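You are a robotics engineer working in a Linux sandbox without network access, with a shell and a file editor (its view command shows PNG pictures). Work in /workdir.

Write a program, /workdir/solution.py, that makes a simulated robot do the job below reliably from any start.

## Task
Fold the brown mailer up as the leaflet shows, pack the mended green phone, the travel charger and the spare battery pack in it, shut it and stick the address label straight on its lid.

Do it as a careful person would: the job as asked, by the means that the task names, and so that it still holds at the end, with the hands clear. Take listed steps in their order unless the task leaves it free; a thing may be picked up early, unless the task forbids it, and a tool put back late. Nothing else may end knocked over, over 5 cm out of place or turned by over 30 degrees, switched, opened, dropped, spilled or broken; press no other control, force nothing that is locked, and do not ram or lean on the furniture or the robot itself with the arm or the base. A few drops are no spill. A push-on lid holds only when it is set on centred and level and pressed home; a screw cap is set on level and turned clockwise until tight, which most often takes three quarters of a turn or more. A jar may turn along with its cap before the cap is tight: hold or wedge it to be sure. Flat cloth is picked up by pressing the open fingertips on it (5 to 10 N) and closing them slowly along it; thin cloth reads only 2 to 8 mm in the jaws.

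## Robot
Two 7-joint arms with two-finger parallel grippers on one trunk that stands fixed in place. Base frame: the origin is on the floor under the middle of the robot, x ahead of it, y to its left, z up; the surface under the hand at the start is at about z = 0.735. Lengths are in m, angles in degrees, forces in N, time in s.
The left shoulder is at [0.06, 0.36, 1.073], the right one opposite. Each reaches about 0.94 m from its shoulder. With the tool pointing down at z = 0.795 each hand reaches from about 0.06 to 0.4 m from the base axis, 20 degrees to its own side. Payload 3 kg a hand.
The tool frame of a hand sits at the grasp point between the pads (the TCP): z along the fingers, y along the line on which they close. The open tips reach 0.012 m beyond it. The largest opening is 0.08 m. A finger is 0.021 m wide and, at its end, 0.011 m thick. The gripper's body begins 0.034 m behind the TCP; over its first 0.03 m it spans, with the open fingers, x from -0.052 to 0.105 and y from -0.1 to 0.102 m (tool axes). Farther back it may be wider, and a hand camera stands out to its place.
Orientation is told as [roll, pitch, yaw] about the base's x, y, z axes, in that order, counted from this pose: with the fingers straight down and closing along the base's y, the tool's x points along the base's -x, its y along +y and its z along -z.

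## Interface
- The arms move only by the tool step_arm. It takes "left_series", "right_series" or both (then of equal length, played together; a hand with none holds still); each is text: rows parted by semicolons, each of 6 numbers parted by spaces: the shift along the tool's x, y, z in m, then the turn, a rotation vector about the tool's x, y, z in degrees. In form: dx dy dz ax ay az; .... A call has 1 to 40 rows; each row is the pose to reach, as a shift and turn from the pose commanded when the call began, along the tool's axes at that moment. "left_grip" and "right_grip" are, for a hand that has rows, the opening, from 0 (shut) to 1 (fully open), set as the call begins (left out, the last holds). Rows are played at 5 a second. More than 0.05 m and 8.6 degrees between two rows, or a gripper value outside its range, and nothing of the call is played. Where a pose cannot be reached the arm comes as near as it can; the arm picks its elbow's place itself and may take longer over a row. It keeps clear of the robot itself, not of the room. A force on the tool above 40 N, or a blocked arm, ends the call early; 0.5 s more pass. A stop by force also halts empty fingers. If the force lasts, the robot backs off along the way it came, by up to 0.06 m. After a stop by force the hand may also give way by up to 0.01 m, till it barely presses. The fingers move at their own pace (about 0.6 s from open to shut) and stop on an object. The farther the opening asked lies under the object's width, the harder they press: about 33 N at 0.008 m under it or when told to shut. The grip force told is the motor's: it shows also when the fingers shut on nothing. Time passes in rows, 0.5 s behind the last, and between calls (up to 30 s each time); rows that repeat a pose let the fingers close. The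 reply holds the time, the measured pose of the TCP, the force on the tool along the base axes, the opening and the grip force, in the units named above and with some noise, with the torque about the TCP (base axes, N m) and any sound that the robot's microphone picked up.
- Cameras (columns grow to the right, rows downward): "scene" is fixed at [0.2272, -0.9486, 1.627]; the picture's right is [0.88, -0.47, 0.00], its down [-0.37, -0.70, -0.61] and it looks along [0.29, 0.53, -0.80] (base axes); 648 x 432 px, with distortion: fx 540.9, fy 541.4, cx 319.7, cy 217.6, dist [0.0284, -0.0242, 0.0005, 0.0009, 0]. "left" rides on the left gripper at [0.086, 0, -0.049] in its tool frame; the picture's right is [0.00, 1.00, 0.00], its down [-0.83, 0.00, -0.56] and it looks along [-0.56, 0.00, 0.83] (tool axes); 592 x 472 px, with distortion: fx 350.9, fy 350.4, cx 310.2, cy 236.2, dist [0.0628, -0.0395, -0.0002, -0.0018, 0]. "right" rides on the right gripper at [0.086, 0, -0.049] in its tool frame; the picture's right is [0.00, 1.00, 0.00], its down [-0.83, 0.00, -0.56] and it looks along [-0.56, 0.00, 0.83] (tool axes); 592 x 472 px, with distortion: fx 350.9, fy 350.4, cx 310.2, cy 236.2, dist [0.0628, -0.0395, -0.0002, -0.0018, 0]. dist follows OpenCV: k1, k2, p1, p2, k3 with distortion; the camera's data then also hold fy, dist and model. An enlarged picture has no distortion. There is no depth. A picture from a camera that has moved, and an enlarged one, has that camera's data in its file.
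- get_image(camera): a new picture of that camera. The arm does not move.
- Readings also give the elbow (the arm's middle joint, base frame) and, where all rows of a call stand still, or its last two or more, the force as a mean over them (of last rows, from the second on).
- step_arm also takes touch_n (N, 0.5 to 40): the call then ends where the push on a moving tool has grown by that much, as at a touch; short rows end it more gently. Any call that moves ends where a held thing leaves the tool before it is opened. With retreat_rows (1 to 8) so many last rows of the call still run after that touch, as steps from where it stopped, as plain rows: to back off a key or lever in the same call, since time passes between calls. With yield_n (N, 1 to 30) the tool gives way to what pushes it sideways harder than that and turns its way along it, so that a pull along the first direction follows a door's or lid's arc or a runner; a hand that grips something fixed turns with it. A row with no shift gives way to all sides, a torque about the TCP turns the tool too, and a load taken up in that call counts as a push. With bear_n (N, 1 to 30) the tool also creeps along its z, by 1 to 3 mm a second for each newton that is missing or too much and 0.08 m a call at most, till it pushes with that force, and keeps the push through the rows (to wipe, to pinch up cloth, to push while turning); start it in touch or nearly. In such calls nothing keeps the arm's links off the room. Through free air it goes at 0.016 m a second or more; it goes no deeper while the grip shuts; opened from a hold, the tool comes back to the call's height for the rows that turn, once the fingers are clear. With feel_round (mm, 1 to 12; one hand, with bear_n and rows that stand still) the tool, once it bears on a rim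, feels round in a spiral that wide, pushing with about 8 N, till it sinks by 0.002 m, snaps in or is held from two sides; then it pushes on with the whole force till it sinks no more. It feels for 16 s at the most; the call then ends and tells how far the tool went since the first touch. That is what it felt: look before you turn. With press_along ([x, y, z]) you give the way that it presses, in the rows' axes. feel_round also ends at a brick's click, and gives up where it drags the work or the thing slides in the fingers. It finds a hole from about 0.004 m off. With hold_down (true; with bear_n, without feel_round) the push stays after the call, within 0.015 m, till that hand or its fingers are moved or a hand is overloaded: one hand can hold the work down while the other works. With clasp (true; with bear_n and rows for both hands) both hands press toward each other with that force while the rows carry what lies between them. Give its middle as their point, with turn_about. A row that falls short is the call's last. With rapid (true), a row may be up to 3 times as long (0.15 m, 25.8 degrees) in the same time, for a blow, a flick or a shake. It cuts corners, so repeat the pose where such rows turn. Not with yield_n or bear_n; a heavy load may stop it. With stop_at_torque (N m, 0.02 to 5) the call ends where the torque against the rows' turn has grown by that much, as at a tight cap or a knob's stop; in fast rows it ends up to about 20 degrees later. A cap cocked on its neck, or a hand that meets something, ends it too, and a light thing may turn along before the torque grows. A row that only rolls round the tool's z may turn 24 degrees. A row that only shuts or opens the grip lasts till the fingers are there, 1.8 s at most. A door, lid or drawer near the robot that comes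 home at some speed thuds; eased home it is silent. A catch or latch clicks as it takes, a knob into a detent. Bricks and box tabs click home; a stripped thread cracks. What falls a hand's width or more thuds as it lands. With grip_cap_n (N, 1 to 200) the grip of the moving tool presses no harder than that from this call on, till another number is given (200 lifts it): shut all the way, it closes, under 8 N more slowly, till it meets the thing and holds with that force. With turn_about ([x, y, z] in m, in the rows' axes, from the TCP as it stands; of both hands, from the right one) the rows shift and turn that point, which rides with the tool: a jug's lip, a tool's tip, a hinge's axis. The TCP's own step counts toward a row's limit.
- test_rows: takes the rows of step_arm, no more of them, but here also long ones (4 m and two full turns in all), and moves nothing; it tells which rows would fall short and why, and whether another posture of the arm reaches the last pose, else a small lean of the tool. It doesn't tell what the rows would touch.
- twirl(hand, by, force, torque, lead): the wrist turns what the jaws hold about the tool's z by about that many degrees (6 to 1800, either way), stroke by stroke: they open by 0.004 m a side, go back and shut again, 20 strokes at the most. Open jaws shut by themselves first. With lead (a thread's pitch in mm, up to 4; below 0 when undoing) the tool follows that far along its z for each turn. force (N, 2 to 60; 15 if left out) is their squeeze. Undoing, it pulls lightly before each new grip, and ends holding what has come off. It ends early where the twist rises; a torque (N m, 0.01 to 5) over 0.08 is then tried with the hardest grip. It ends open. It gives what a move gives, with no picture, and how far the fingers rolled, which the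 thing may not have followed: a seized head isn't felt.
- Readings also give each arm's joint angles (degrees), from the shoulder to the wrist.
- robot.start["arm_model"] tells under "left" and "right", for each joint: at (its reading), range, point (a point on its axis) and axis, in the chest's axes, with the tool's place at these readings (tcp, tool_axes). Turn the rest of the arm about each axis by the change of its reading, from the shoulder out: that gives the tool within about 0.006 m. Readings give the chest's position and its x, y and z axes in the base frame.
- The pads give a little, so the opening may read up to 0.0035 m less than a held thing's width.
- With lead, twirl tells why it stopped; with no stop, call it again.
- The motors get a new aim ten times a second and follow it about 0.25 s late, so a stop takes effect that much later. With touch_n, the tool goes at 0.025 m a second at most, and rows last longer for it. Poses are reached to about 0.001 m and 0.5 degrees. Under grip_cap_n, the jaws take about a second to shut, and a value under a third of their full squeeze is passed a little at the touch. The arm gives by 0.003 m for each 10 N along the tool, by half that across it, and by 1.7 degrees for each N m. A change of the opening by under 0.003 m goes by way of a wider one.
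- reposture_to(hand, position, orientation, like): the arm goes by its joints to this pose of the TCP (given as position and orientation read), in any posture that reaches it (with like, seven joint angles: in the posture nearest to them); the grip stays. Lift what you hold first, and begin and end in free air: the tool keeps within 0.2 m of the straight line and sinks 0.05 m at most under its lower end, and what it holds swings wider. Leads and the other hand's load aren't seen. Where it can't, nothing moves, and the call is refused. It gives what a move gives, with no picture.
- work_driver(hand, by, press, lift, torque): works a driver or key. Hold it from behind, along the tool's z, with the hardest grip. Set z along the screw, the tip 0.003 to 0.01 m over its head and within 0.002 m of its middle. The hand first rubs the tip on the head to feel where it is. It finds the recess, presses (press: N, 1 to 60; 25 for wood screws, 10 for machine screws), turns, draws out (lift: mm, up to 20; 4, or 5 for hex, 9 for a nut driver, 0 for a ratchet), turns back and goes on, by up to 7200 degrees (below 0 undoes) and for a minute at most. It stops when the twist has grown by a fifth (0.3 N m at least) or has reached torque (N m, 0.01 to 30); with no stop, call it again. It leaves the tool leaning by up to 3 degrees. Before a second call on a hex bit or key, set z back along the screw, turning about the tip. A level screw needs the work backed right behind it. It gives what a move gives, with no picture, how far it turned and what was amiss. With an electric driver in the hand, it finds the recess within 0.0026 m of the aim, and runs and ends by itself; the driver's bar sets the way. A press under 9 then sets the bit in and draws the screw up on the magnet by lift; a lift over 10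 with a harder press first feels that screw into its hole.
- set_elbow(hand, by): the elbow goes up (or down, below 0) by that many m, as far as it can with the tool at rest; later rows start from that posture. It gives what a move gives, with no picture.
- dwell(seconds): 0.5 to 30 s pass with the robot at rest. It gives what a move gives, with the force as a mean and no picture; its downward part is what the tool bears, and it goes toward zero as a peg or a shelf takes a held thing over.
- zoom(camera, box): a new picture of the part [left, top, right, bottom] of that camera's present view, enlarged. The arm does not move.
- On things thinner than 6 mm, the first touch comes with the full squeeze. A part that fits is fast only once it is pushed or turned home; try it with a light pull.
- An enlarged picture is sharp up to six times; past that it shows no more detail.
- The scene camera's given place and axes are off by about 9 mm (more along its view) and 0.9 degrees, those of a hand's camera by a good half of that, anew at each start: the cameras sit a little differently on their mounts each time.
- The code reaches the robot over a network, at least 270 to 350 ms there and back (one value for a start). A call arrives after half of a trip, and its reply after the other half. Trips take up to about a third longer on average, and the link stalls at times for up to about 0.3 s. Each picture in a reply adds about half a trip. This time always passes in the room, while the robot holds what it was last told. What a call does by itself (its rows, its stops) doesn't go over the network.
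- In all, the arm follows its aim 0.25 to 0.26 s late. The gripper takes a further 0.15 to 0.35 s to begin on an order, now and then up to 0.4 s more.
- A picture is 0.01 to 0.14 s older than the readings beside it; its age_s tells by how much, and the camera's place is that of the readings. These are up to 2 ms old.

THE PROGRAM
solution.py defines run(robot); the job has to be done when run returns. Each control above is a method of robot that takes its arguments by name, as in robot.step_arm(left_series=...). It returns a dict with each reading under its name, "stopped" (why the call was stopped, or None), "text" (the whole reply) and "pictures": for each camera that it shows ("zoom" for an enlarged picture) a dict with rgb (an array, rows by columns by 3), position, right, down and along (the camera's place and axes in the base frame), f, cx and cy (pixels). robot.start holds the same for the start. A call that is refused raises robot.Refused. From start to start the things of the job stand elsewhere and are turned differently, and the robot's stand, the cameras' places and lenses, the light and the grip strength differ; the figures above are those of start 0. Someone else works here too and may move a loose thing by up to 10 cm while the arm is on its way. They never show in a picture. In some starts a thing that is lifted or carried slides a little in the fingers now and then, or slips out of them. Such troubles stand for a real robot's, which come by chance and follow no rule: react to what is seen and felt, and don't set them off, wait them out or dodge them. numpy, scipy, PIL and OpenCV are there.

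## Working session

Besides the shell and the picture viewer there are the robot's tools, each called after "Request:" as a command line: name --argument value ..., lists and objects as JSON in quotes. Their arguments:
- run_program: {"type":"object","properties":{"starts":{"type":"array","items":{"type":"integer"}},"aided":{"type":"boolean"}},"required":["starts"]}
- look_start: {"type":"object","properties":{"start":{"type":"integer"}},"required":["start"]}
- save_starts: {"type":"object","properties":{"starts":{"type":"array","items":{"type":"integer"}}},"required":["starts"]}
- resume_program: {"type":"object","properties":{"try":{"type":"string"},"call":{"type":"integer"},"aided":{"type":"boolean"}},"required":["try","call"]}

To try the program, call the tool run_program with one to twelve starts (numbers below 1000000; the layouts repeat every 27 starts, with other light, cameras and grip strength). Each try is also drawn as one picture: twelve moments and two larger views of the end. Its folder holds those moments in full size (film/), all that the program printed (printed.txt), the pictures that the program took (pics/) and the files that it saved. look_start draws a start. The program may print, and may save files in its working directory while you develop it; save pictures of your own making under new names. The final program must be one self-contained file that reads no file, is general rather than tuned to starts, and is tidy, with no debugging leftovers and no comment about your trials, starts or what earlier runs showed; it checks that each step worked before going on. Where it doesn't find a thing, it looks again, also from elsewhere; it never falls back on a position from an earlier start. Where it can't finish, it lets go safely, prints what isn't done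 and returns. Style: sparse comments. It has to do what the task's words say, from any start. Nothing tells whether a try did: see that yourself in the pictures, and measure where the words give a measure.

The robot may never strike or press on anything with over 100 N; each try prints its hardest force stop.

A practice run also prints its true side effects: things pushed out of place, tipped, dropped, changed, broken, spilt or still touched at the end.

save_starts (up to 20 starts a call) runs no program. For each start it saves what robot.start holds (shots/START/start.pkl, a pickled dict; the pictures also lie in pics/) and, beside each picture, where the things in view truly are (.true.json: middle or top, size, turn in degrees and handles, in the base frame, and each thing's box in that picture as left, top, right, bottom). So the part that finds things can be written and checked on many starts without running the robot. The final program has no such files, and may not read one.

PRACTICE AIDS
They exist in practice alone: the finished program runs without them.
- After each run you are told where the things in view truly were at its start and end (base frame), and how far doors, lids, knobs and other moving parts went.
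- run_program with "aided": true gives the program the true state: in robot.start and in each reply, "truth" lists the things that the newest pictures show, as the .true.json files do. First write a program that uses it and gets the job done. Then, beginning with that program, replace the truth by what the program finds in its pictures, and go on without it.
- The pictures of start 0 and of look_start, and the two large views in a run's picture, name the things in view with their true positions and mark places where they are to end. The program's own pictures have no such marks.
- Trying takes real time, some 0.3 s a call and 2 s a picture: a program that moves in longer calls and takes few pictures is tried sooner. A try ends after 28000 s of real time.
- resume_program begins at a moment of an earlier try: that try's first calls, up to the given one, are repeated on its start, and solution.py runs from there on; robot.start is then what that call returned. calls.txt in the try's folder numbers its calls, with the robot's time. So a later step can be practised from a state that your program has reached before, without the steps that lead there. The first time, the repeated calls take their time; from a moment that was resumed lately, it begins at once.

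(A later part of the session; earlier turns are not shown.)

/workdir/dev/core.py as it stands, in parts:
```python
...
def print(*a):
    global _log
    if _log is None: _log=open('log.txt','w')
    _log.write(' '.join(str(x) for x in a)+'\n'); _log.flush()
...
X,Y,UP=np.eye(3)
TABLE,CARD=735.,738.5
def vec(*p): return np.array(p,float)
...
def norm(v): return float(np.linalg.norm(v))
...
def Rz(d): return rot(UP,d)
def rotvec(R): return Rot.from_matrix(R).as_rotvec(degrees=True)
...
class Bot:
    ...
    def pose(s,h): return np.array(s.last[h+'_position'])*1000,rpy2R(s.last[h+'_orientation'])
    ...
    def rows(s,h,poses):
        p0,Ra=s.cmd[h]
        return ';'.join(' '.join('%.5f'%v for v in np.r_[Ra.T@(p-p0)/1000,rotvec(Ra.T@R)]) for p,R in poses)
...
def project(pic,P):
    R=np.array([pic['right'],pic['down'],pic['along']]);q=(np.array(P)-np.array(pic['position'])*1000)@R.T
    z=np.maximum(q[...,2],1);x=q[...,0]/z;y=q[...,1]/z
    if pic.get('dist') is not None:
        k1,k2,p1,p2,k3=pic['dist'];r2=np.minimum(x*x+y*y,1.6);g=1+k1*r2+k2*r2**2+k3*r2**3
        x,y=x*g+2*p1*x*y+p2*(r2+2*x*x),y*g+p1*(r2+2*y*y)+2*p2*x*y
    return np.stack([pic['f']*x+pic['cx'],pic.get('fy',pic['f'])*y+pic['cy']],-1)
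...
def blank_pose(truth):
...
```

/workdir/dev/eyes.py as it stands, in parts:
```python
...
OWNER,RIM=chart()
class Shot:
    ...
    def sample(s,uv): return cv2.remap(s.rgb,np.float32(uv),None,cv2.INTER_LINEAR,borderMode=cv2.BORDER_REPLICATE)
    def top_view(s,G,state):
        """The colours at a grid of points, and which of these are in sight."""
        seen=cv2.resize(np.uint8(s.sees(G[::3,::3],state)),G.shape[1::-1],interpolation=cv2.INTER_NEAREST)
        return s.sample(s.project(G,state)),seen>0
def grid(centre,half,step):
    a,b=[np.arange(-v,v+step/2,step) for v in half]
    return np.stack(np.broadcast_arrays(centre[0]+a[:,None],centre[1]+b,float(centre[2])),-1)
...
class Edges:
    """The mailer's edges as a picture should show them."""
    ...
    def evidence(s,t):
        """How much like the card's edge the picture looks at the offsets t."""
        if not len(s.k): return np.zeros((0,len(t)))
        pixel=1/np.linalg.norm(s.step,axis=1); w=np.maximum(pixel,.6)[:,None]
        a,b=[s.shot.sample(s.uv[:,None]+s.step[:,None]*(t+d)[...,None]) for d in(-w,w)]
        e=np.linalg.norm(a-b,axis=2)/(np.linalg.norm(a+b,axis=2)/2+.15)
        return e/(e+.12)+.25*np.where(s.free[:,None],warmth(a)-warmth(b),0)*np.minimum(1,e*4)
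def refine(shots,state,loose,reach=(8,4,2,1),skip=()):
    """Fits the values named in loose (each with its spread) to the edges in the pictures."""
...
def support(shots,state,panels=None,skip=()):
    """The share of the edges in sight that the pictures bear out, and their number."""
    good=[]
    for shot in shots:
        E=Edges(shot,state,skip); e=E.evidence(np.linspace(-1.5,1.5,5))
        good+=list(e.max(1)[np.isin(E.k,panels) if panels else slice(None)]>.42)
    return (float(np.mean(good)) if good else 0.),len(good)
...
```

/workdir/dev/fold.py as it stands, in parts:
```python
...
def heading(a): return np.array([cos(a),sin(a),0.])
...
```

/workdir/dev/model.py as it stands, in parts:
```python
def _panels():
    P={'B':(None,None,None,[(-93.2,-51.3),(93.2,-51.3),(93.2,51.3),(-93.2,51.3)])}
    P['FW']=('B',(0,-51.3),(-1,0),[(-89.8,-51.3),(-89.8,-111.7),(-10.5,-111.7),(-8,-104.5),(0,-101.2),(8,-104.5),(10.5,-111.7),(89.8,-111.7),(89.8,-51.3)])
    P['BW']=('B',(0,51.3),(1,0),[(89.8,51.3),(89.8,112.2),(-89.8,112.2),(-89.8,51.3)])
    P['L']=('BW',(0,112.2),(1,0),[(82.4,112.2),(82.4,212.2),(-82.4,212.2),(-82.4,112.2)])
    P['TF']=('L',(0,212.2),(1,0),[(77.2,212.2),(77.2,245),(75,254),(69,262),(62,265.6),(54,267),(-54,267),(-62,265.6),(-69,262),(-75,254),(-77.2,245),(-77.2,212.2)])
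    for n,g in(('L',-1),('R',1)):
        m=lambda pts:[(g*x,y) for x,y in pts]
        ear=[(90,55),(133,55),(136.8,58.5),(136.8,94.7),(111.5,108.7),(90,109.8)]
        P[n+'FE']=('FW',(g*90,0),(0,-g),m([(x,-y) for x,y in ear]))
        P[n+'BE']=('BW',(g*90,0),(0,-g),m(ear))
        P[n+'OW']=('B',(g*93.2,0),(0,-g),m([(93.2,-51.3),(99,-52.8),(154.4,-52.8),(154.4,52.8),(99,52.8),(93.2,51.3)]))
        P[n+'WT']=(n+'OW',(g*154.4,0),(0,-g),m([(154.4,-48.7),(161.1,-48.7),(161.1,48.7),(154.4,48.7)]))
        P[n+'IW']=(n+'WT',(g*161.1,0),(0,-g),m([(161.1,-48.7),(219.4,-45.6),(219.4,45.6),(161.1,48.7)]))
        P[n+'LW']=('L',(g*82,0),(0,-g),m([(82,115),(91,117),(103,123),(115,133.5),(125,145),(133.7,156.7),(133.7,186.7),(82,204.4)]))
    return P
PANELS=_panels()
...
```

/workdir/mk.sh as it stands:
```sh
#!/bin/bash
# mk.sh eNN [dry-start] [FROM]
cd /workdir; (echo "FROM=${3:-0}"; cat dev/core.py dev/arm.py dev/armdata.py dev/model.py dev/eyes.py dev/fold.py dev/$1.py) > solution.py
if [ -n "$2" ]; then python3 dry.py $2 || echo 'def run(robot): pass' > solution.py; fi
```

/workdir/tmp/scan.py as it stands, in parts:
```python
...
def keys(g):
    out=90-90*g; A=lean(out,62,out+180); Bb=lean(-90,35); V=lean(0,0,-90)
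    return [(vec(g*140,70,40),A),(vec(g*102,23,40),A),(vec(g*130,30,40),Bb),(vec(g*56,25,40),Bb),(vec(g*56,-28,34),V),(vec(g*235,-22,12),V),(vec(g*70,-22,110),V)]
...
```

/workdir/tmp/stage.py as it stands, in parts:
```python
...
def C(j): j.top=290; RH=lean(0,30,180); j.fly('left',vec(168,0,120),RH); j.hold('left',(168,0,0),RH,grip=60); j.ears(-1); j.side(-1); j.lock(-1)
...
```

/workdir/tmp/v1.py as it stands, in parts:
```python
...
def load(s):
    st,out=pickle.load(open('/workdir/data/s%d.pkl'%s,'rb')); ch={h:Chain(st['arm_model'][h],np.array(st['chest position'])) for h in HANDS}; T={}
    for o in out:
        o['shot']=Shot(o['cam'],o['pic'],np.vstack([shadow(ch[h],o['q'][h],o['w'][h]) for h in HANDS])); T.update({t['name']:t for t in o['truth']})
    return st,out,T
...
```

View /workdir/tmp/m.png

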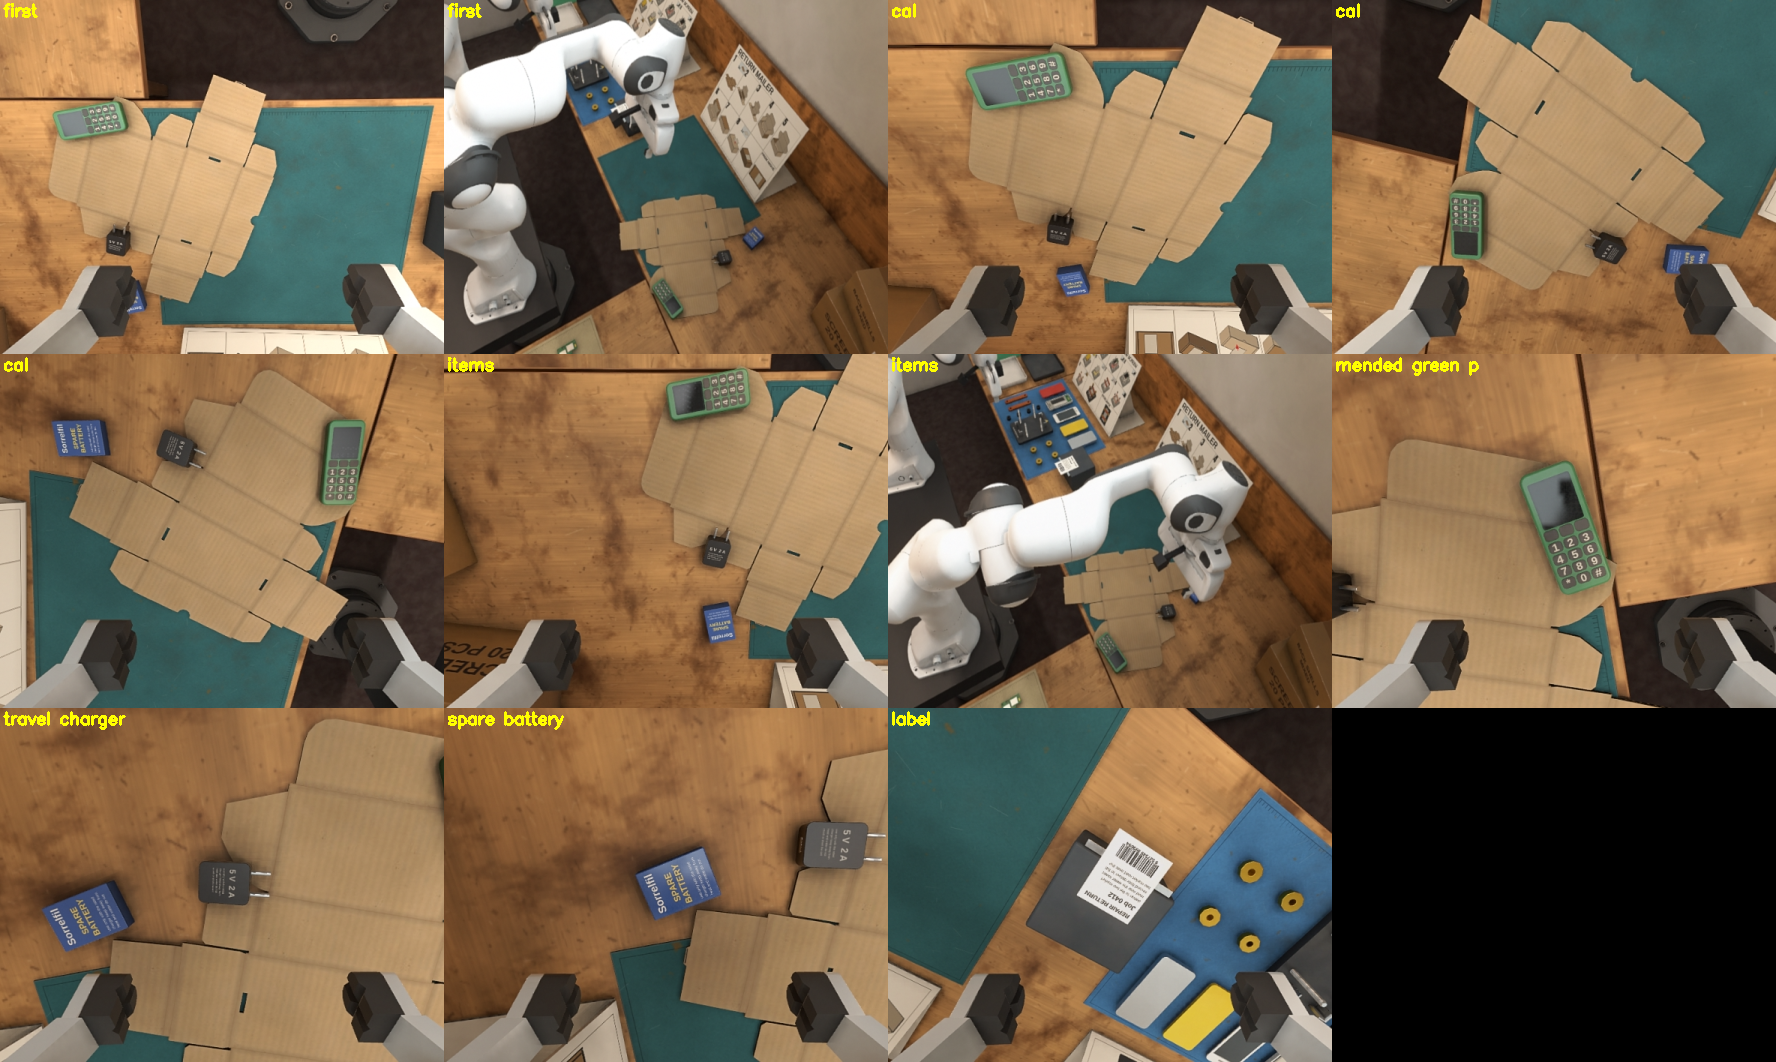

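```bash
cd /workdir; cat > tmp/v2.py <<'E'
import sys; sys.path.insert(0,'/workdir/tmp')
from v1 import *
cam=lambda n,r,t:{(n,i):r if i<3 else t for i in range(6)}
res={}
for s in S:
    st,out,T=load(s); c,M=blank_pose(list(T.values())); yaw=rotvec(M)[2]
    shots=[o['shot'] for o in out if o['cam']=='right' and o['tag']!='label']
    a=dict(x=c[0],y=c[1],yaw=yaw)
    L=cam('right',.5,5); L['right',5]=10
    b=refine(shots,a,dict(x=20,y=20,yaw=5)|L,(8,6,4,2,1,1,.6))
    z=refine(shots,b,dict(x=20,y=20,yaw=5,z=5)|L,(1,.6,.6))
    e=lambda v:np.array([v['x']-c[0],v['y']-c[1],10*((v['yaw']-yaw+180)%360-180)])
    print(s,e(b),e(z),'z %.1f'%z['z'],np.array([b['right',i] for i in range(6)]),' '.join('%.2f'%support([k],b)[0] for k in shots))
    for sh in shots:
        E=Edges(sh,b); t=np.linspace(-3,3,61); ev=E.evidence(t)
        for k,l,row,n,P in zip(E.k,E.local,ev,E.n,E.P):
            if row.max()>.5:
                w=np.maximum(row-.8*row.max(),0); res.setdefault((k,round(l[0],1),round(l[1],1)),[]).append((w@t/w.sum(),l[2],row.max(),s,*n,norm(P-sh.C)))
pickle.dump(res,open('/workdir/tmp/res.pkl','wb'))
im=np.full((840,960,3),255,np.uint8)
for (k,x,y),v in res.items():
    v=np.array(v); p=np.array([480+x*2,580-y*2]).astype(int); m=np.median(v[:,0])
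    cv2.circle(im,tuple(p),int(abs(m)*6)+1,(0,0,255) if m>0 else (255,0,0),1)
cv2.imwrite('/workdir/tmp/m.png',im)
A=np.vstack([np.array(v) for v in res.values()])
for sg in(1,-1):
    m=A[:,1]*sg>0; print(sg,np.median(A[m,0]),A[m,0].std(),np.median(A[m&(A[:,2]>.9),0]),np.median(A[m&(A[:,2]<.8),0]))
E
OMP_NUM_THREADS=1 python3 tmp/v2.py
```

```text
0 [0.5 1.8 0.5] [0.4 1.8 0.4] z 1.8 [-0.2 -0.1 -0.3  4.   1.5 -2.7] 0.97 0.97 0.97 0.98 0.97 0.84 0.95 0.97
1 [-0.7 -1.5 -2.2] [-0.7 -1.5 -2.4] z -0.2 [-0.1 -0.4 -0.3  5.7  6.5  3.6] 0.99 0.96 0.97 1.00 0.98 0.98 1.00 1.00
2 [0.7 2.2 1. ] [0.6 2.2 1.2] z 1.1 [-0.1  0.1 -0.1  0.6  4.6  7. ] 0.90 0.88 0.89 0.95 0.90 0.83 0.73 0.99
4 [ 1.8 -1.5  0.6] [ 1.8 -1.4  0.9] z 1.6 [-0.5  0.1  0.3  3.7  0.   8.2] 1.00 1.00 1.00 1.00 0.99 0.00 1.00 0.00
5 [ 1.9  0.5 -1.8] [ 1.8  0.5 -1.2] z 1.9 [-0.  -0.1  0.1 -1.1  0.1  1.8] 1.00 1.00 1.00 1.00 0.99 1.00 1.00 1.00
6 [ 1.6  2.  -1.5] [ 1.4  1.9 -1.8] z 2.0 [ 0.4  0.2 -0.5 -1.3  0.3  0.6] 0.90 0.91 0.93 0.94 0.91 0.84 0.91 0.94
10 [-1.4 -1.1 -0.4] [-1.4 -1.1 -0.3] z 0.8 [-0.2 -0.1 -0.2 -0.1 -1.2 -4.1] 1.00 1.00 1.00 1.00 1.00 1.00 1.00 1.00
11 [-0.3  1.1 -0.3] [-0.4  1.1 -0.2] z 1.8 [-0.   0.2 -0.  -1.1 -1.6  8. ] 0.97 0.96 0.96 0.98 0.95 1.00 0.00 1.00
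13 [ 1.2  2.  -1.4] [ 1.1  2.  -0.9] z 1.5 [ 0.9  0.2 -0.  -1.4  3.7 15. ] 0.96 0.95 0.96 0.96 0.91 0.86 0.92 0.88
15 [-0.7 -0.8 -0.5] [-0.9 -0.9  0.4] z 2.9 [-0.3 -0.4 -0.2  4.3  3.1  3.8] 1.00 1.00 1.00 1.00 1.00 1.00 1.00 1.00
18 [ 1.2 -0.9  0.2] [ 1.2 -0.9 -0. ] z 3.6 [-0.4 -0.4 -0.3 -1.1 -0.8 -0.3] 0.94 0.94 0.95 0.96 0.93 0.94 0.93 0.94
19 [-0.6 -1.8  1.1] [-0.7 -1.8  1.4] z 3.6 [-0.5  0.3  0.1 -0.2 -3.6 -1.1] 0.94 0.94 0.94 0.95 1.00 0.69 0.96 0.97
1 0.1050483064880772 0.7338872930597311 0.16401863817585516 -0.39309999850757366
-1 0.37887113169439196 0.7660837686831589 0.49151668413658994 0.14994055525765554
```

View /workdir/tmp/m.png

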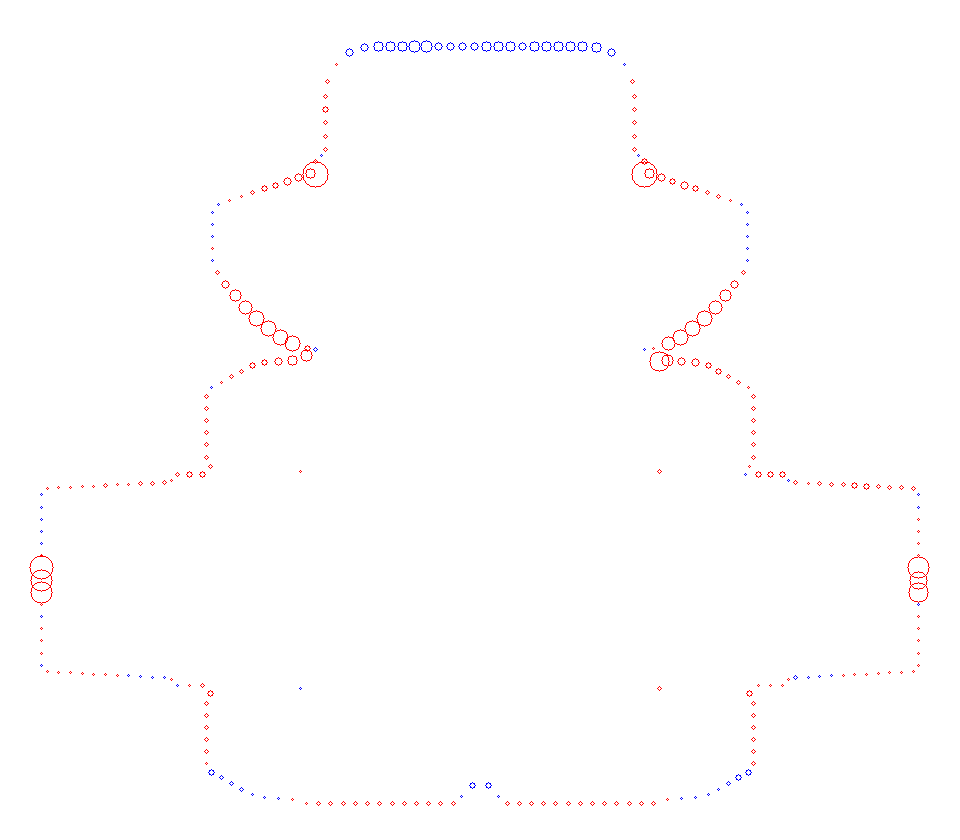

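```bash
cd /workdir; python3 - <<'E'
s=open('dev/model.py').read()
s=s.replace("(62,265.6),(54,267),(-54,267),(-62,265.6)","(62,265),(54,266.2),(-54,266.2),(-62,265)")
s=s.replace("[(82,115),(91,117),(103,123),(115,133.5),(125,145),(133.7,156.7),(133.7,186.7),(82,204.4)]","[(82,114),(91.5,116),(103.8,122),(115.8,132.7),(125.6,144.6),(133.6,156.7),(133.6,186.7),(82,205.2)]")
s=s.replace("(219.4,-45.6),(219.4,45.6)","(219.3,-45.7),(219.3,-10),(222.3,-9.5),(222.3,9.5),(219.3,10),(219.3,45.7)")
open('dev/model.py','w').write(s)
E
./mk.sh e0; cat > tmp/v3.py <<'E'
import sys; sys.path.insert(0,'/workdir/tmp')
from v1 import *
cam=lambda n,r,t:{(n,i):r if i<3 else t for i in range(6)}
CAL={}; rows=[]
for s in S:
    st,out,T=load(s); c,M=blank_pose(list(T.values())); yaw=rotvec(M)[2]
    shots=[o['shot'] for o in out if o['cam']=='right' and o['tag']!='label']; sc=[o['shot'] for o in out if o['cam']=='scene']
    L=cam('right',.5,5); L['right',5]=10
    b=refine(shots,dict(x=c[0],y=c[1],yaw=yaw),dict(x=20,y=20,yaw=5)|L,(8,6,4,2,1,1,.6)); CAL[s]=b
    card=np.median(np.vstack([sh.sample(sh.project(c+grid((0,60,0),(70,150),10)@M.T,b)).reshape(-1,3) for sh in shots[:2]]),0)
    row=[]
    for n in('mended green phone','travel charger','spare battery pack'):
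        t=T[n]; P=vec(*t['centre'])*1000+UP*t['size'][2]*500; sh=[o['shot'] for o in out if o['tag']==n][0]; s0=out[4+1]['shot']
        for q in(s0,sh): row.append(np.uint8(np.clip(q.sample(q.project(P+grid((0,0,0),(35,68),1)@Rz(t['yaw']).T,b))*255,0,255)))
    t=T['address label']; P=vec(*t['centre'])*1000; P[2]=810.3; q=out[-1]['shot']; row.append(np.uint8(q.sample(q.project(P+grid((0,0,0),(35,68),1)@Rz(t['yaw']).T,b))*255))
    rows.append(np.hstack(row)); print(s,(card*255).round())
pickle.dump(CAL,open('/workdir/tmp/cal.pkl','wb'))
cv2.imwrite('/workdir/tmp/m.png',cv2.resize(np.vstack(rows)[...,::-1],None,fx=1.4,fy=1.4))
E
OMP_NUM_THREADS=1 python3 tmp/v3.py
```

```text
0 [193. 170. 131.]
1 [152. 124.  92.]
2 [171. 150. 117.]
4 [157. 133. 101.]
5 [165. 137. 102.]
6 [200. 162. 117.]
10 [160. 132. 101.]
11 [188. 155. 121.]
13 [207. 163. 117.]
15 [194. 161. 120.]
18 [198. 159. 117.]
19 [200. 177. 137.]
```

View /workdir/tmp/m.png

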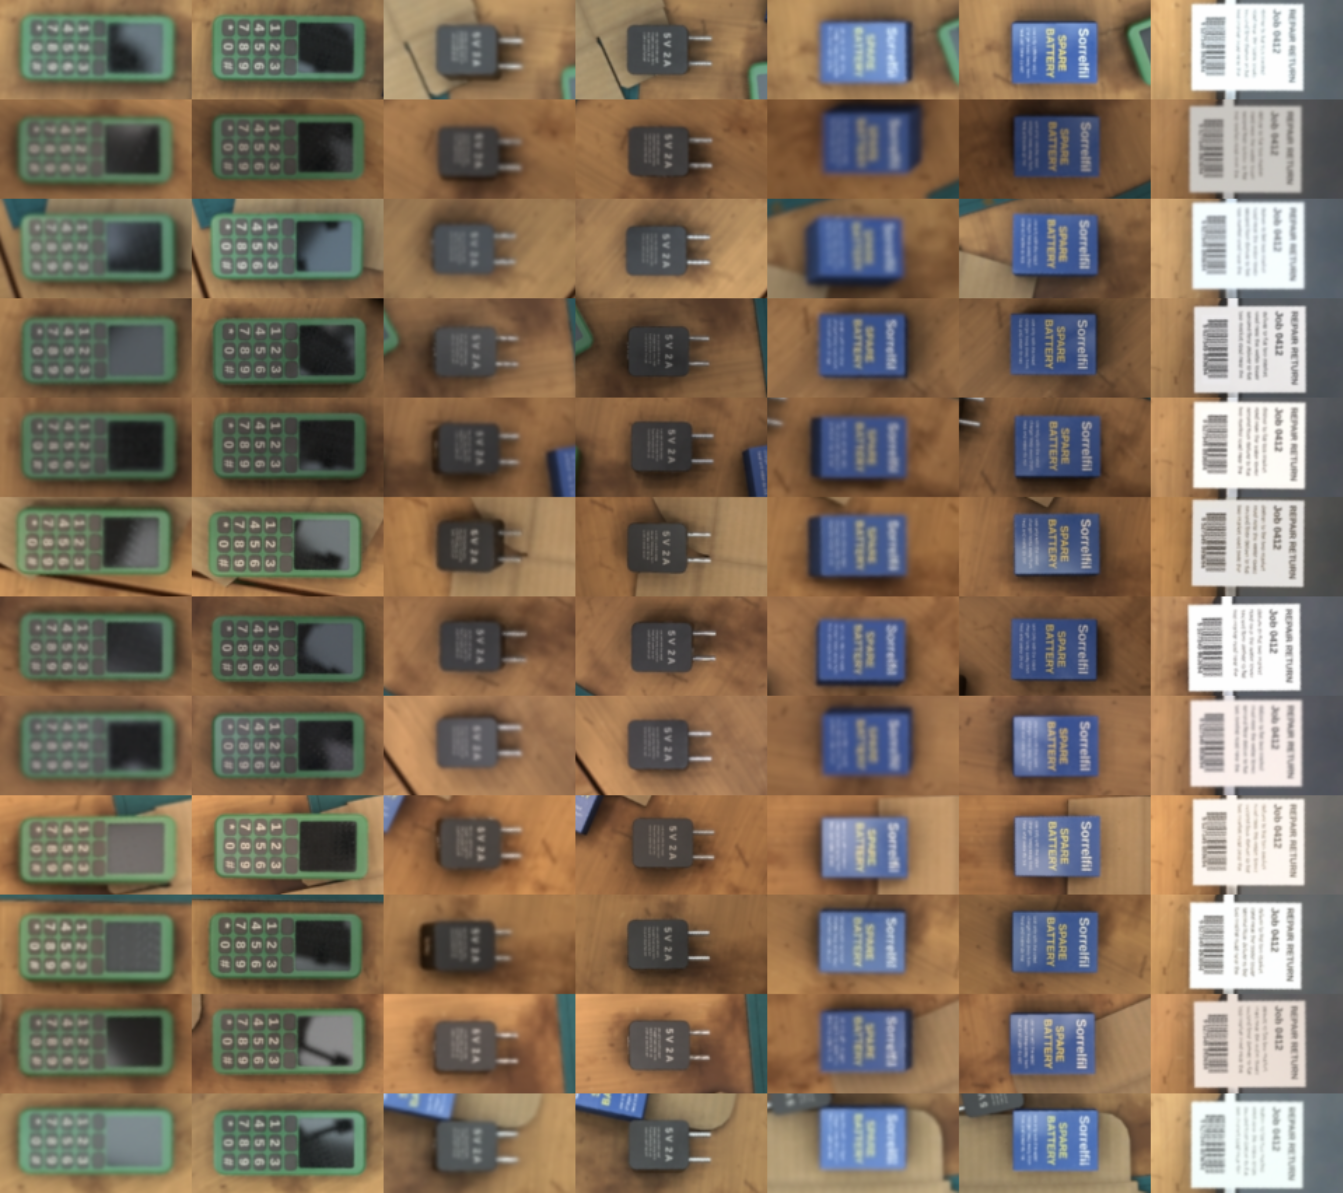

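```bash
cd /workdir; for s in 1 10 4; do grep -A30 "^-1 180" runs/090_start$s/log.txt | cut -c1-150 | grep -v "^-1\|   q"; done; python3 - <<'E'
import pickle
st=pickle.load(open('/workdir/shots/3/start.pkl','rb')); print([k for k in st]); print(st['pictures']['right'].keys())
E
cat runs/090_start1/printed.txt | head; head -5 runs/090_start1/calls.txt
```

```text
#32 t=54 r [-125.9  171.1  150.3] err [0.1 0.5 0.3] 0.2 F [ 0.1 -1.1  0. ] w 79.9 g 602 
#33 t=56 r [-125.2  169.4   36.1] err [ 0.8 -1.2  0.1] 0.2 F [ 0.2 -0.2  0. ] w 73.9 g 637 
#34 t=57 r [-125.4  170.1   14.8] err [ 0.6 -0.5 -0.2] 0.1 F [0.4 0.  0.7] w 73.9 g 646 
#35 t=58 r [-126.5  171.2   15. ] err [-0.5  0.6  0. ] 0.2 F [-0.5  0.8 -0.2] w 73.9 g 647 
#36 t=60 r [-126.2  171.2   15.7] err [-0.2  0.6  0.7] 0.4 F [-0.3 -0.1  0.1] w 73.9 g 647 
#37 t=61 r [-126.4  171.2   11.6] err [-0.2  0.1 -0.3] 0.0 F [ 0.3 -0.1  0.1] w 73.9 g 649 
#38 t=63 r [-126.4  171.1   10.7] err [-0.2 -0.1 -0.8] 0.0 F [0.  0.1 0.1] w 73.9 g 649 
#39 t=64 r [-126.4  171.1   10.7] err [-0.2 -0.1 -1. ] 0.0 F [-0.2 -0.1 -0.2] w 73.9 g 649 
>> open  ([0.5, -0.385, 0.738], 130.0, 0)
#41 t=68 r [-126.2  171.3   11.4] err [-0.   0.1 -0.3] 0.0 F [0.  0.2 0.1] w 0.0 g 649 
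>> shut  ([0.502, -0.359, 0.739], 130.0, 0)
#43 t=69 r [-126.3  170.7   14. ] err [-0.1 -0.4 -0.7] 0.0 F [0.3 1.  0.1] w 0.0 g 648 
#44 t=72 r [-106.5   57.6   13.4] err [ -2.6 142.2  -0.6] 54.7 F [0.8 0.1 0.3] w 0.0 g 577 stopped in row 11 (right hand): the force on the tool passe
goal [ 491.  -250.   738.5]
>> carried  ([0.503, -0.354, 0.739], 131.0, 0)
#46 t=74 r [-11.5 255.6  13.3] err [0.2 0.4 1.9] 0.0 F [ 1.5 -0.4  5. ] w 0.0 g 578 
#47 t=77 r [-11.4 255.7  13.9] err [0.3 0.5 2.5] 0.0 F [ 0.  -0.1  0.5] w 71.9 g 577 
#48 t=78 r [-11.9 257.6  90.5] err [-0.2  2.4 -0.9] 0.1 F [0.1 0.3 0. ] w 71.9 g 553 
>> left  ([0.504, -0.354, 0.739], 132.0, 0)
#32 t=51 r [-125.7  170.   149.7] err [ 0.3 -0.6 -0.3] 0.1 F [-0.1  1.3  0.2] w 80.2 g 347 
#33 t=52 r [-128.2  171.2   36.8] err [-2.2  0.6  0.8] 0.2 F [ 0.5 -0.4  1. ] w 74.1 g 368 
#34 t=54 r [-126.7  171.3   16. ] err [-0.7  0.7  1. ] 0.2 F [ 0.1  0.3 -0.8] w 74.1 g 376 
#35 t=55 r [-125.7  170.7   14.4] err [ 0.3  0.1 -0.6] 0.2 F [-0.5 -0.8 -0.6] w 74.1 g 378 
#36 t=56 r [-126.1  169.6   14.8] err [-0.1 -1.  -0.2] 0.3 F [1.3 0.8 0. ] w 74.1 g 377 
#37 t=58 r [-126.   169.9   11.1] err [ 0.2  0.2 -0.7] 0.1 F [-0.2  0.1  0.2] w 74.1 g 378 
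>> open  ([0.437, -0.342, 0.738], -99.0, 0)
#39 t=61 r [-126.   170.    11.4] err [ 0.1  0.4 -0.4] 0.0 F [-0.   0.2 -0. ] w 0.2 g 378 
>> shut  ([0.419, -0.357, 0.739], -100.0, 0)
#41 t=62 r [-125.9  169.9   14.1] err [ 0.3  0.2 -0.7] 0.0 F [ 0.9 -0.6 -0.5] w 0.2 g 377 
#42 t=70 r [ 42.3 138.5  13.8] err [ 2.   0.8 -0.2] 0.2 F [ 1.4  0.8 -0.6] w 0.2 g 491 
goal [ 426.  -245.   738.5]
>> carried  ([0.415, -0.36, 0.739], -102.0, 0)
#44 t=72 r [-126.3  172.9   13.5] err [-0.3  2.3  1.5] 0.2 F [0.6 0.  1.5] w 0.2 g 492 
#45 t=73 r [-126.4  173.3   14. ] err [-0.4  2.7  2. ] 0.1 F [0.8 0.9 3.5] w 63.7 g 492 stopped in row 1 (right hand): the force on the tool passed it
#32 t=54 r [-126.2  171.   149.5] err [-0.2  0.4 -0.5] 0.3 F [-0.5  0.4  0.6] w 80.2 g 582 
#33 t=56 r [-126.   170.4   35.8] err [ 0.  -0.2 -0.2] 0.2 F [-0.4 -0.8  0.9] w 74.1 g 612 
#34 t=58 r [-126.8  170.2   14.7] err [-0.8 -0.4 -0.3] 0.2 F [-0.2  0.1  0.8] w 74.1 g 620 
#35 t=59 r [-125.5  170.4   14.9] err [ 0.5 -0.2 -0.1] 0.3 F [-0.7  0.2  0.5] w 74.1 g 620 
#36 t=60 r [-125.4  170.4   12.3] err [0.1 0.1 0.5] 0.0 F [-0.1  0.  -0.2] w 74.1 g 621 
#37 t=62 r [-125.3  170.3   11.1] err [ 0.2 -0.   0.4] 0.0 F [-0.3  0.2 -0.1] w 74.1 g 621 
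>> open  ([0.565, -0.37, 0.738], 103.0, 0)
#39 t=65 r [-129.3  173.2   11.1] err [-3.9  2.8  0.4] 0.3 F [-4.8  2.9  0.7] w 0.0 g 624 stopped in row 2 (right hand): the held thing left the tool;
['stopped', 'text', 'time', 'left_position', 'left_orientation', 'left_force', 'left_torque', 'left_gripper_width', 'left_gripper_force', 'left_joint angles', 'left_elbow', 'right_position', 'right_orientation', 'right_force', 'right_torque', 'right_gripper_width', 'right_gripper_force', 'right_joint angles', 'right_elbow', 'chest position', 'chest axes', 'pictures', 'arm_model']
dict_keys(['position', 'right', 'down', 'along', 'f', 'cx', 'cy', 'fy', 'dist', 'model', 'age_s', 'rgb'])
1 2.5 s step_arm
2 6.6 s reposture_to
3 7.9 s dwell
4 8.2 s get_image
5 8.7 s get_image
```

```bash
cd /workdir; cat >> dev/eyes.py <<'E'
def family(*names):
    """The numbers of these panels and of all that hang on them."""
    names=set(names)
    for name,(parent,*_) in PANELS.items():
        if parent in names: names.add(name)
    return [i for i,name in enumerate(PANELS) if name in names]
def scan(shots,state,name,angles,skip=()):
    """The angle of one hinge that suits the pictures best."""
    def score(a): return sum((E.evidence(np.linspace(-1.5,1.5,5)).max(1)-.5).sum() for E in(Edges(shot,{**state,name:a},skip) for shot in shots))
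    return max(angles,key=score)
SIZES=dict(battery=(44,62,17),charger=(36,44,21),phone=(48,112,16),label=(62,80,0))
def coloured(kind,rgb,state):
    """Where a picture has the colour of that thing; the card's colour serves as white balance."""
    r,g,b=np.moveaxis(rgb*np.float32(vec(.76,.63,.47)/state['card']),-1,0); total=r+g+b+.03; warm=(r-b)/total; green=(g-(r+b)/2)/total
    if kind=='mat': return (warm<-.1)&((g-b)/total>-.06)&((g-b)/total<.05)
    if kind=='phone': return (g>r*1.06)&((g-b)/total>.055)
    if kind=='battery': return (warm<-.07)&((b-g)/total>.06)
    if kind=='label': return (b>.6)&(warm<.09)
    return (warm>-.085)&(warm<.07)&(np.abs(green)<.035)&(total<1.75)
def disc(d): return cv2.getStructuringElement(cv2.MORPH_ELLIPSE,(d,d))
def outlines(mask,close,thin):
    mask=cv2.morphologyEx(np.uint8(mask),cv2.MORPH_CLOSE,disc(close))
    cv2.drawContours(mask,cv2.findContours(mask,cv2.RETR_EXTERNAL,cv2.CHAIN_APPROX_SIMPLE)[0],-1,1,-1)
    return cv2.findContours(cv2.morphologyEx(mask,cv2.MORPH_OPEN,disc(thin)),cv2.RETR_EXTERNAL,cv2.CHAIN_APPROX_NONE)[0]
def spot(shot,state,kind,centre,half):
    """Where that thing lies, with its top at the centre's height: a list of (misfit, x, y, heading of its short side)."""
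    G=grid(centre,half,1); rgb,seen=shot.top_view(G,state); mask=coloured(kind,rgb,state)&seen; found=[]
    if kind=='charger':
        others=np.zeros(mask.shape,np.uint8)
        for other in('phone','battery'):
            for c in outlines(coloured(other,rgb,state),7,9): cv2.fillConvexPoly(others,cv2.convexHull(c),1)
        mask&=others==0
    *size,high=SIZES[kind]; C=shot.pose(state)[0]
    for c in outlines(mask,5,15):
        if not .6<cv2.contourArea(c)/np.prod(size)<2: continue
        pts=c[:,0,::-1]+G[0,0,:2]; fits=[]
        for yaw in np.arange(-90,90,.5):
            M=Rz(yaw)[:2,:2]; lo,hi=np.percentile(pts@M,[4,96],axis=0)+[[-.5],[.5]]; eye=C[:2]@M
            flank=(np.clip(eye,lo,hi)-eye)*high/(C[2]-centre[2]); extra=hi-lo-size
            seen_flank=np.clip(extra,0,np.abs(flank))
            fits.append((np.abs(extra-seen_flank).sum()+np.prod(hi-lo)/cv2.contourArea(c)*30-30,*M@((lo+hi)/2+np.sign(flank)*seen_flank/2),yaw))
        found.append(min(fits))
    return sorted(f for f in found if f[0]<14)
def find_mat(shots,state):
    G=grid((570,-350,MAT),(500,440),4); score=np.zeros(G.shape[:2],np.float32); count=score+.01
    for shot in shots:
        rgb,seen=shot.top_view(G,state); score+=seen*coloured('mat',rgb,state); count+=seen
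    share=score/count; local=(G-vec(state['x'],state['y'],0))@Rz(state['yaw']); ij=np.clip(local[...,:2]+300.5,0,599).astype(int)
    vote=np.float32((share*2-1)*(count>.5)*(OWNER[ij[...,1],ij[...,0]]<0))
    fit=cv2.boxFilter(vote,-1,(121,111),normalize=False,borderType=cv2.BORDER_CONSTANT)
    return G[np.unravel_index(fit.argmax(),fit.shape)][:2]
E
sed -i 's/^TABLE,CARD=735.,738.5/TABLE,MAT,CARD=735.,737.,738.5/' dev/core.py; ./mk.sh e0; cat > tmp/v4.py <<'E'
import sys; sys.path.insert(0,'/workdir/tmp')
from v1 import *
CAL=pickle.load(open('/workdir/tmp/cal.pkl','rb')); N=dict(phone='mended green phone',charger='travel charger',battery='spare battery pack')
for s in S:
    st,out,T=load(s); b=CAL[s]; c,M=blank_pose(list(T.values())); shots=[o['shot'] for o in out if o['cam']=='right']
    b['card']=np.median(np.vstack([sh.sample(sh.project(c+grid((0,60,0),(70,150),10)@M.T,b)).reshape(-1,3) for sh in shots[:2]]),0)
    t0=time.time(); m=find_mat(shots[:4],b); line='%d mat %s blank %s'%(s,m,vec(b['x'],b['y'])-c[:2])
    def err(f,t): return '%.0f:%.1f,%.1f,%.1f'%(f[0],f[1]-t['centre'][0]*1000,f[2]-t['centre'][1]*1000,(f[3]-t['yaw']+90)%180-90)
    t=T['address label']; f=spot(shots[-1],b,'label',(m[0]-40,m[1]+325,810.3),(160,110)); line+=' L '+' '.join(err(v,t) for v in f)
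    for k,n in N.items():
        t=dict(T[n]); 
        if k=='charger': t['centre']=vec(*t['centre'])-heading(t['yaw']+90)*.0085
        line+=' |%s '%k[0]
        for sh in(shots[4],[o['shot'] for o in out if o['tag']==n][0]):
            line+=' ['+' '.join(err(v,t) for v in spot(sh,b,k,(m[0],m[1]-330,735+SIZES[k][2]),(235,260)))+']'
    print(line,'%.1f'%(time.time()-t0))
E
OMP_NUM_THREADS=1 python3 tmp/v4.py
```

```text
0 mat [ 638. -358.] blank [0.4 1.7] L 4:1.0,2.0,-1.0 |p  [4:1.0,1.3,-0.5] [5:0.5,1.2,-1.5] |c  [4:0.8,1.6,-2.0] [4:0.2,2.0,-5.0] |b  [3:-0.9,1.7,1.0] [3:0.5,1.9,0.0] 1.8
1 mat [ 582. -314.] blank [-0.7 -1.5] L 3:-1.0,0.0,0.0 |p  [4:1.0,-0.3,0.0] [6:-1.4,-0.7,-1.5] |c  [7:-1.3,-2.7,-7.0] [7:-1.1,-1.4,-6.0] |b  [] [] 1.9
2 mat [ 590. -310.] blank [0.7 2.2] L 2:1.5,2.2,0.0 |p  [2:1.7,1.8,0.0] [3:0.4,2.5,0.0] |c  [5:1.8,1.8,-4.0] [6:0.4,2.3,6.5] |b  [] [3:1.5,2.8,-1.0] 2.1
4 mat [ 538. -410.] blank [ 1.9 -1.5] L 2:2.5,-1.0,0.0 |p  [3:3.1,-0.8,0.5] [5:2.0,-1.7,-0.5] |c  [5:2.4,-2.0,2.0] [6:2.3,-0.9,4.0] |b  [2:1.7,-1.9,-1.0] [3:2.5,-1.5,-2.0] 1.4
5 mat [ 538. -358.] blank [1.7 0.4] L 3:2.0,2.0,-1.0 |p  [3:2.1,0.7,-0.5] [5:1.4,1.0,-1.0] |c  [7:0.9,-0.7,6.5] [6:2.0,0.8,6.0] |b  [3:-0.5,-0.8,0.0] [3:1.6,1.0,-0.5] 1.4
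6 mat [ 686. -310.] blank [1.6 1.7] L 3:0.9,2.4,0.0 |p  [2:2.3,2.3,0.0] [3:1.2,2.9,-0.5] |c  [9:1.6,0.2,-8.0] [4:1.7,1.4,-2.0] |b  [3:-0.8,0.1,0.0] [3:1.1,1.7,0.5] 1.4
10 mat [ 486. -310.] blank [-1.4 -1.1] L 5:-1.5,-1.1,1.0 |p  [3:0.0,-1.1,-0.5] [5:-1.7,-1.2,0.5] |c  [7:-2.4,-1.5,6.0] [5:-2.2,-0.8,-5.5] |b  [2:-3.3,-1.4,0.0] [3:-2.2,-1.4,-0.5] 1.5
11 mat [ 586. -310.] blank [-0.4  1. ] L 3:-0.4,1.6,0.0 |p  [4:-0.8,1.1,0.0] [5:-0.2,0.3,1.0] |c  [6:1.9,1.7,-5.0] [7:0.3,0.4,-6.0] |b  [3:-1.6,2.0,0.5] [4:0.5,0.3,1.5] 1.4
13 mat [ 690. -310.] blank [1.3 1.8] L 2:1.5,2.0,0.0 |p  [2:2.4,2.5,1.0] [3:1.7,2.9,0.0] |c  [7:1.3,1.4,-7.0] [7:1.9,2.1,-7.0] |b  [4:2.5,1.0,0.0] [3:1.5,2.0,0.0] 1.5
15 mat [ 586. -362.] blank [-0.7 -0.8] L 4:-0.6,-1.1,0.0 |p  [3:0.5,-2.5,-1.0] [5:-1.2,-1.4,0.5] |c  [10:-2.5,-2.0,-5.0] [6:-0.7,-0.4,6.5] |b  [3:-1.8,-1.4,0.5] [3:-1.6,-0.9,-0.5] 1.7
18 mat [ 586. -362.] blank [ 1.3 -0.9] L 1:2.5,-0.5,0.0 |p  [3:0.9,-0.0,0.5] [5:1.7,-0.5,1.5] |c  [8:1.9,-1.6,9.5] [6:1.3,0.2,-5.5] |b  [3:0.7,-1.3,0.0] [3:1.9,0.7,0.5] 2.2
19 mat [ 638. -362.] blank [-0.5 -1.8] L 3:0.3,-1.4,0.5 |p  [4:1.4,-0.7,0.5] [6:-0.6,-1.6,1.0] |c  [5:-0.4,-1.8,0.5] [6:0.1,-1.6,-6.0] |b  [2:0.2,-2.4,-0.5] [3:-0.4,-0.8,0.0] 2.0
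```

```bash
cd /workdir; python3 - <<'E'
s=open('dev/eyes.py').read()
a=s.index("        pts=c[:,0,::-1]+G[0,0,:2]; fits=[]"); b=s.index("    return sorted(f for f in found if f[0]<14)")
s=s[:a]+'''        pts=c[:,0,::-1]+G[0,0,:2]; turns=np.arange(0,90,.5)
        first=turns[np.argmin([np.ptp(np.percentile(pts@Rz(a)[:2,:2],[4,96],axis=0),axis=0).prod() for a in turns])]; fits=[]
        for yaw in(first,first-90):
            M=Rz(yaw)[:2,:2]; lo,hi=np.percentile(pts@M,[4,96],axis=0)+[[-.5],[.5]]; eye=C[:2]@M
            flank=(np.clip(eye,lo,hi)-eye)*high/(C[2]-centre[2]); extra=hi-lo-size
            seen_flank=np.clip(extra,0,np.abs(flank))
            fits.append((np.abs(extra-seen_flank).sum()+np.prod(hi-lo)/cv2.contourArea(c)*30-30,*M@((lo+hi)/2+np.sign(flank)*seen_flank/2),yaw))
        found.append(min(fits))
'''+s[b:]
s=s.replace("for c in outlines(mask,5,15):","for c in outlines(mask,9 if kind=='battery' else 5,15):").replace("return (warm<-.07)&((b-g)/total>.06)","return (warm<-.05)&((b-g)/total>.055)")
open('dev/eyes.py','w').write(s)
E
./mk.sh e0; OMP_NUM_THREADS=1 python3 tmp/v4.py | sed -E 's/ mat.*blank//; s/ L .*\|c/ c/'; cat tmp/stage.py | head -40
```

```text
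0 [0.4 1.7] c  [4:0.8,1.5,0.5] [4:0.1,2.0,-1.5] |b  [3:-0.6,1.8,0.5] [3:0.5,1.9,0.0] 1.1
1 [-0.7 -1.5] c  [7:-1.3,-2.6,0.0] [7:-1.4,-1.3,0.0] |b  [] [] 0.9
2 [0.7 2.2] c  [6:1.9,1.8,-0.5] [6:0.3,2.1,-0.5] |b  [3:-0.4,1.1,-1.0] [3:1.4,2.8,-0.5] 0.9
4 [ 1.9 -1.5] c  [5:2.4,-2.0,-0.5] [6:2.3,-1.1,-1.5] |b  [2:2.2,-1.4,-1.0] [3:2.5,-1.5,0.0] 0.8
5 [1.7 0.4] c  [7:1.0,-0.9,0.5] [6:1.8,0.7,0.0] |b  [4:-0.3,-0.7,0.0] [3:1.5,1.1,0.0] 0.9
6 [1.6 1.7] c  [9:2.0,0.6,-0.5] [4:1.7,1.5,-0.5] |b  [3:-0.6,0.2,0.0] [3:1.1,1.9,0.0] 1.0
10 [-1.4 -1.1] c  [7:-2.3,-1.5,-0.5] [6:-2.3,-0.8,-1.0] |b  [2:-3.0,-1.4,-0.5] [3:-2.1,-1.3,-0.5] 1.0
11 [-0.4  1. ] c  [7:1.7,1.6,0.5] [7:0.1,0.3,1.0] |b  [2:-1.4,1.8,0.5] [3:0.5,0.3,0.0] 0.9
13 [1.3 1.8] c  [7:1.4,1.5,0.0] [7:1.9,2.1,-1.0] |b  [2:2.5,1.5,0.0] [4:1.5,2.1,0.0] 1.0
15 [-0.7 -0.8] c  [10:-2.6,-2.0,0.0] [6:-0.6,-0.4,0.5] |b  [3:-1.4,-1.5,-0.5] [3:-1.6,-0.9,-1.0] 1.3
18 [ 1.3 -0.9] c  [8:2.1,-1.6,0.0] [6:1.3,0.0,0.0] |b  [3:0.9,-1.1,-0.5] [3:1.9,0.8,0.5] 1.5
19 [-0.5 -1.8] c  [6:-0.3,-2.3,-1.5] [6:0.1,-1.4,-2.0] |b  [3:0.3,-2.2,0.0] [3:-0.4,-0.7,0.0] 1.5
import sys,pickle,numpy as np,itertools
G={};exec(open('/workdir/solution.py').read(),G);globals().update({k:v for k,v in G.items() if k not in('print','__builtins__')}); G['print']=lambda *a:None
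st=pickle.load(open('/workdir/shots/7/start.pkl','rb'))
class Mock:
    class Refused(Exception): pass
    def __init__(s):
        s.start=st;s._n=1;s.ch={h:Chain(st['arm_model'][h],np.array(st['chest position'])) for h in HANDS}
        s.q={h:np.array(st[h+'_joint angles']) for h in s.ch};s.w={h:.08 for h in s.ch}
        s.p={h:(np.array(st[h+'_position'])*1000,rpy2R(st[h+'_orientation'])) for h in s.ch};s.reset()
        for h,p in(('left',vec(350,250,1050)),('right',vec(350,-650,1050))):
            for w in interp(s.p[h],(p,R0)): s.q[h],e=s.ch[h].ik(*w,s.q[h],n=12)
            s.p[h]=(p,R0)
        s.start=dict(st,**s.reply())
    def reset(s): s.err={h:0 for h in HANDS};s.room={h:99 for h in HANDS};s.gap=999;s.B=[];s.done=dict(s.p)
    def reply(s,text='',stopped=None):
        r={'time':0,'text':text,'stopped':stopped}
        for h in s.ch: r.update({h+'_position':s.p[h][0]/1000,h+'_orientation':R2rpy(s.p[h][1]),h+'_force':[0,0,0],h+'_gripper_width':max(s.w[h],.002),h+'_joint angles':s.q[h]})
        return r
    def step_arm(s,**k):
        rows={h:[np.array(r.split(),float) for r in k[h+'_series'].split(';')] for h in s.ch if h+'_series' in k};p0=dict(s.p);txt='';stop=None
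        n=len(list(rows.values())[0])
        if 'touch_n' in k: n=max(1,n*2//3);stop='touch';txt='as much as was asked'
        for i in range(n):
            for h,v in rows.items():
                new=s.p[h]=(p0[h][0]+p0[h][1]@v[i][:3]*1000,p0[h][1]@Rot.from_rotvec(v[i][3:],degrees=True).as_matrix())
                if norm(new[0]-s.done[h][0])+3*norm(rotvec(new[1].T@s.done[h][1]))<(40 if i<n-1 else 12): continue
                s.done[h]=new;ch=s.ch[h];s.q[h],e=ch.ik(*new,s.q[h],n=8);s.err[h]=max(s.err[h],e);s.room[h]=min(s.room[h],np.minimum(s.q[h]-ch.lim[:,0],ch.lim[:,1]-s.q[h]).min())
                B={k:s.ch[k].balls(s.q[k]) for k in HANDS};s.gap=min(s.gap,gap(*B.values()));s.B.append(np.vstack([B[h][:37],np.r_[new[0],20]]))
        return s.reply(txt,stop)
    def reposture_to(s,hand,position,orientation,like=None):
        s.q[hand]=np.array(like);s.done[hand]=s.p[hand]=(np.array(position)*1000,rpy2R(orientation));return s.reply()
Job.F=lambda s,h:np.array([20.,20.,20.])*np.sign(s.at(h)+1e-3);Job.rep=lambda s,*a,**k:None;Bot.heard=lambda s,w:True;Bot.log=lambda *a:None
Bot.width=lambda s,h:type('W',(float,),{'__sub__':lambda a,b:0.})(max(2,s.last[h+'_gripper_width']*1000))
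def A(j): j.front_wall()
def B(j): j.fly('left',vec(28,-54,130),lean(0,0)); j.b.r.reset(); j.back_wall()
def C(j): j.top=290; RH=lean(0,30,180); j.fly('left',vec(168,0,120),RH); j.hold('left',(168,0,0),RH,grip=60); j.ears(-1); j.side(-1); j.lock(-1)
def D(j): j.top=290; RH=lean(198,34,198); j.fly('left',vec(-120,-50,130),RH); j.hold('left',(-91,-41,63),RH,grip=0); j.ears(1); j.side(1); j.lock(1); j.lid_back()
def E(j): j.top=240; j.A.update(BW=83,L=-36); j.wings(); j.shut()
def F(j): j.top=150; j.fly('left',*j.label_pose(0,90),j.label_pose(1)); j.lay_label()
def run1(a):
```

```bash
cd /workdir; cat > tmp/v5.py <<'E'
import sys; sys.path.insert(0,'/workdir/tmp')
from v1 import *
CAL=pickle.load(open('/workdir/tmp/cal.pkl','rb')); n='spare battery pack'
for s in (1,10,0):
    st,out,T=load(s); b=CAL[s]; c,M=blank_pose(list(T.values())); shots=[o['shot'] for o in out if o['cam']=='right']
    b['card']=np.median(np.vstack([sh.sample(sh.project(c+grid((0,60,0),(70,150),10)@M.T,b)).reshape(-1,3) for sh in shots[:2]]),0)
    sh=[o['shot'] for o in out if o['tag']==n][0]; P=vec(*T[n]['centre'])*1000; P[2]=752
    rgb,seen=sh.top_view(grid(P,(50,50),1),b); m=coloured('battery',rgb,b); print(s,P,m.sum(),(m&seen).sum(),seen.mean(),np.median(rgb[35:65,35:65].reshape(-1,3),0)*255,[cv2.contourArea(c) for c in outlines(m&seen,9,15)])
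E
OMP_NUM_THREADS=1 python3 tmp/v5.py
```

```text
1 [ 824. -610.  752.] 2161 2161 1.0 [62.6 71.2 98. ] [2539.0]
10 [ 575. -665.  752.] 2220 2220 1.0 [ 64.6  79.2 118.2] [2513.0]
0 [ 654. -727.  752.] 2160 2160 1.0 [106.4 134.7 177.5] [2527.0]
```

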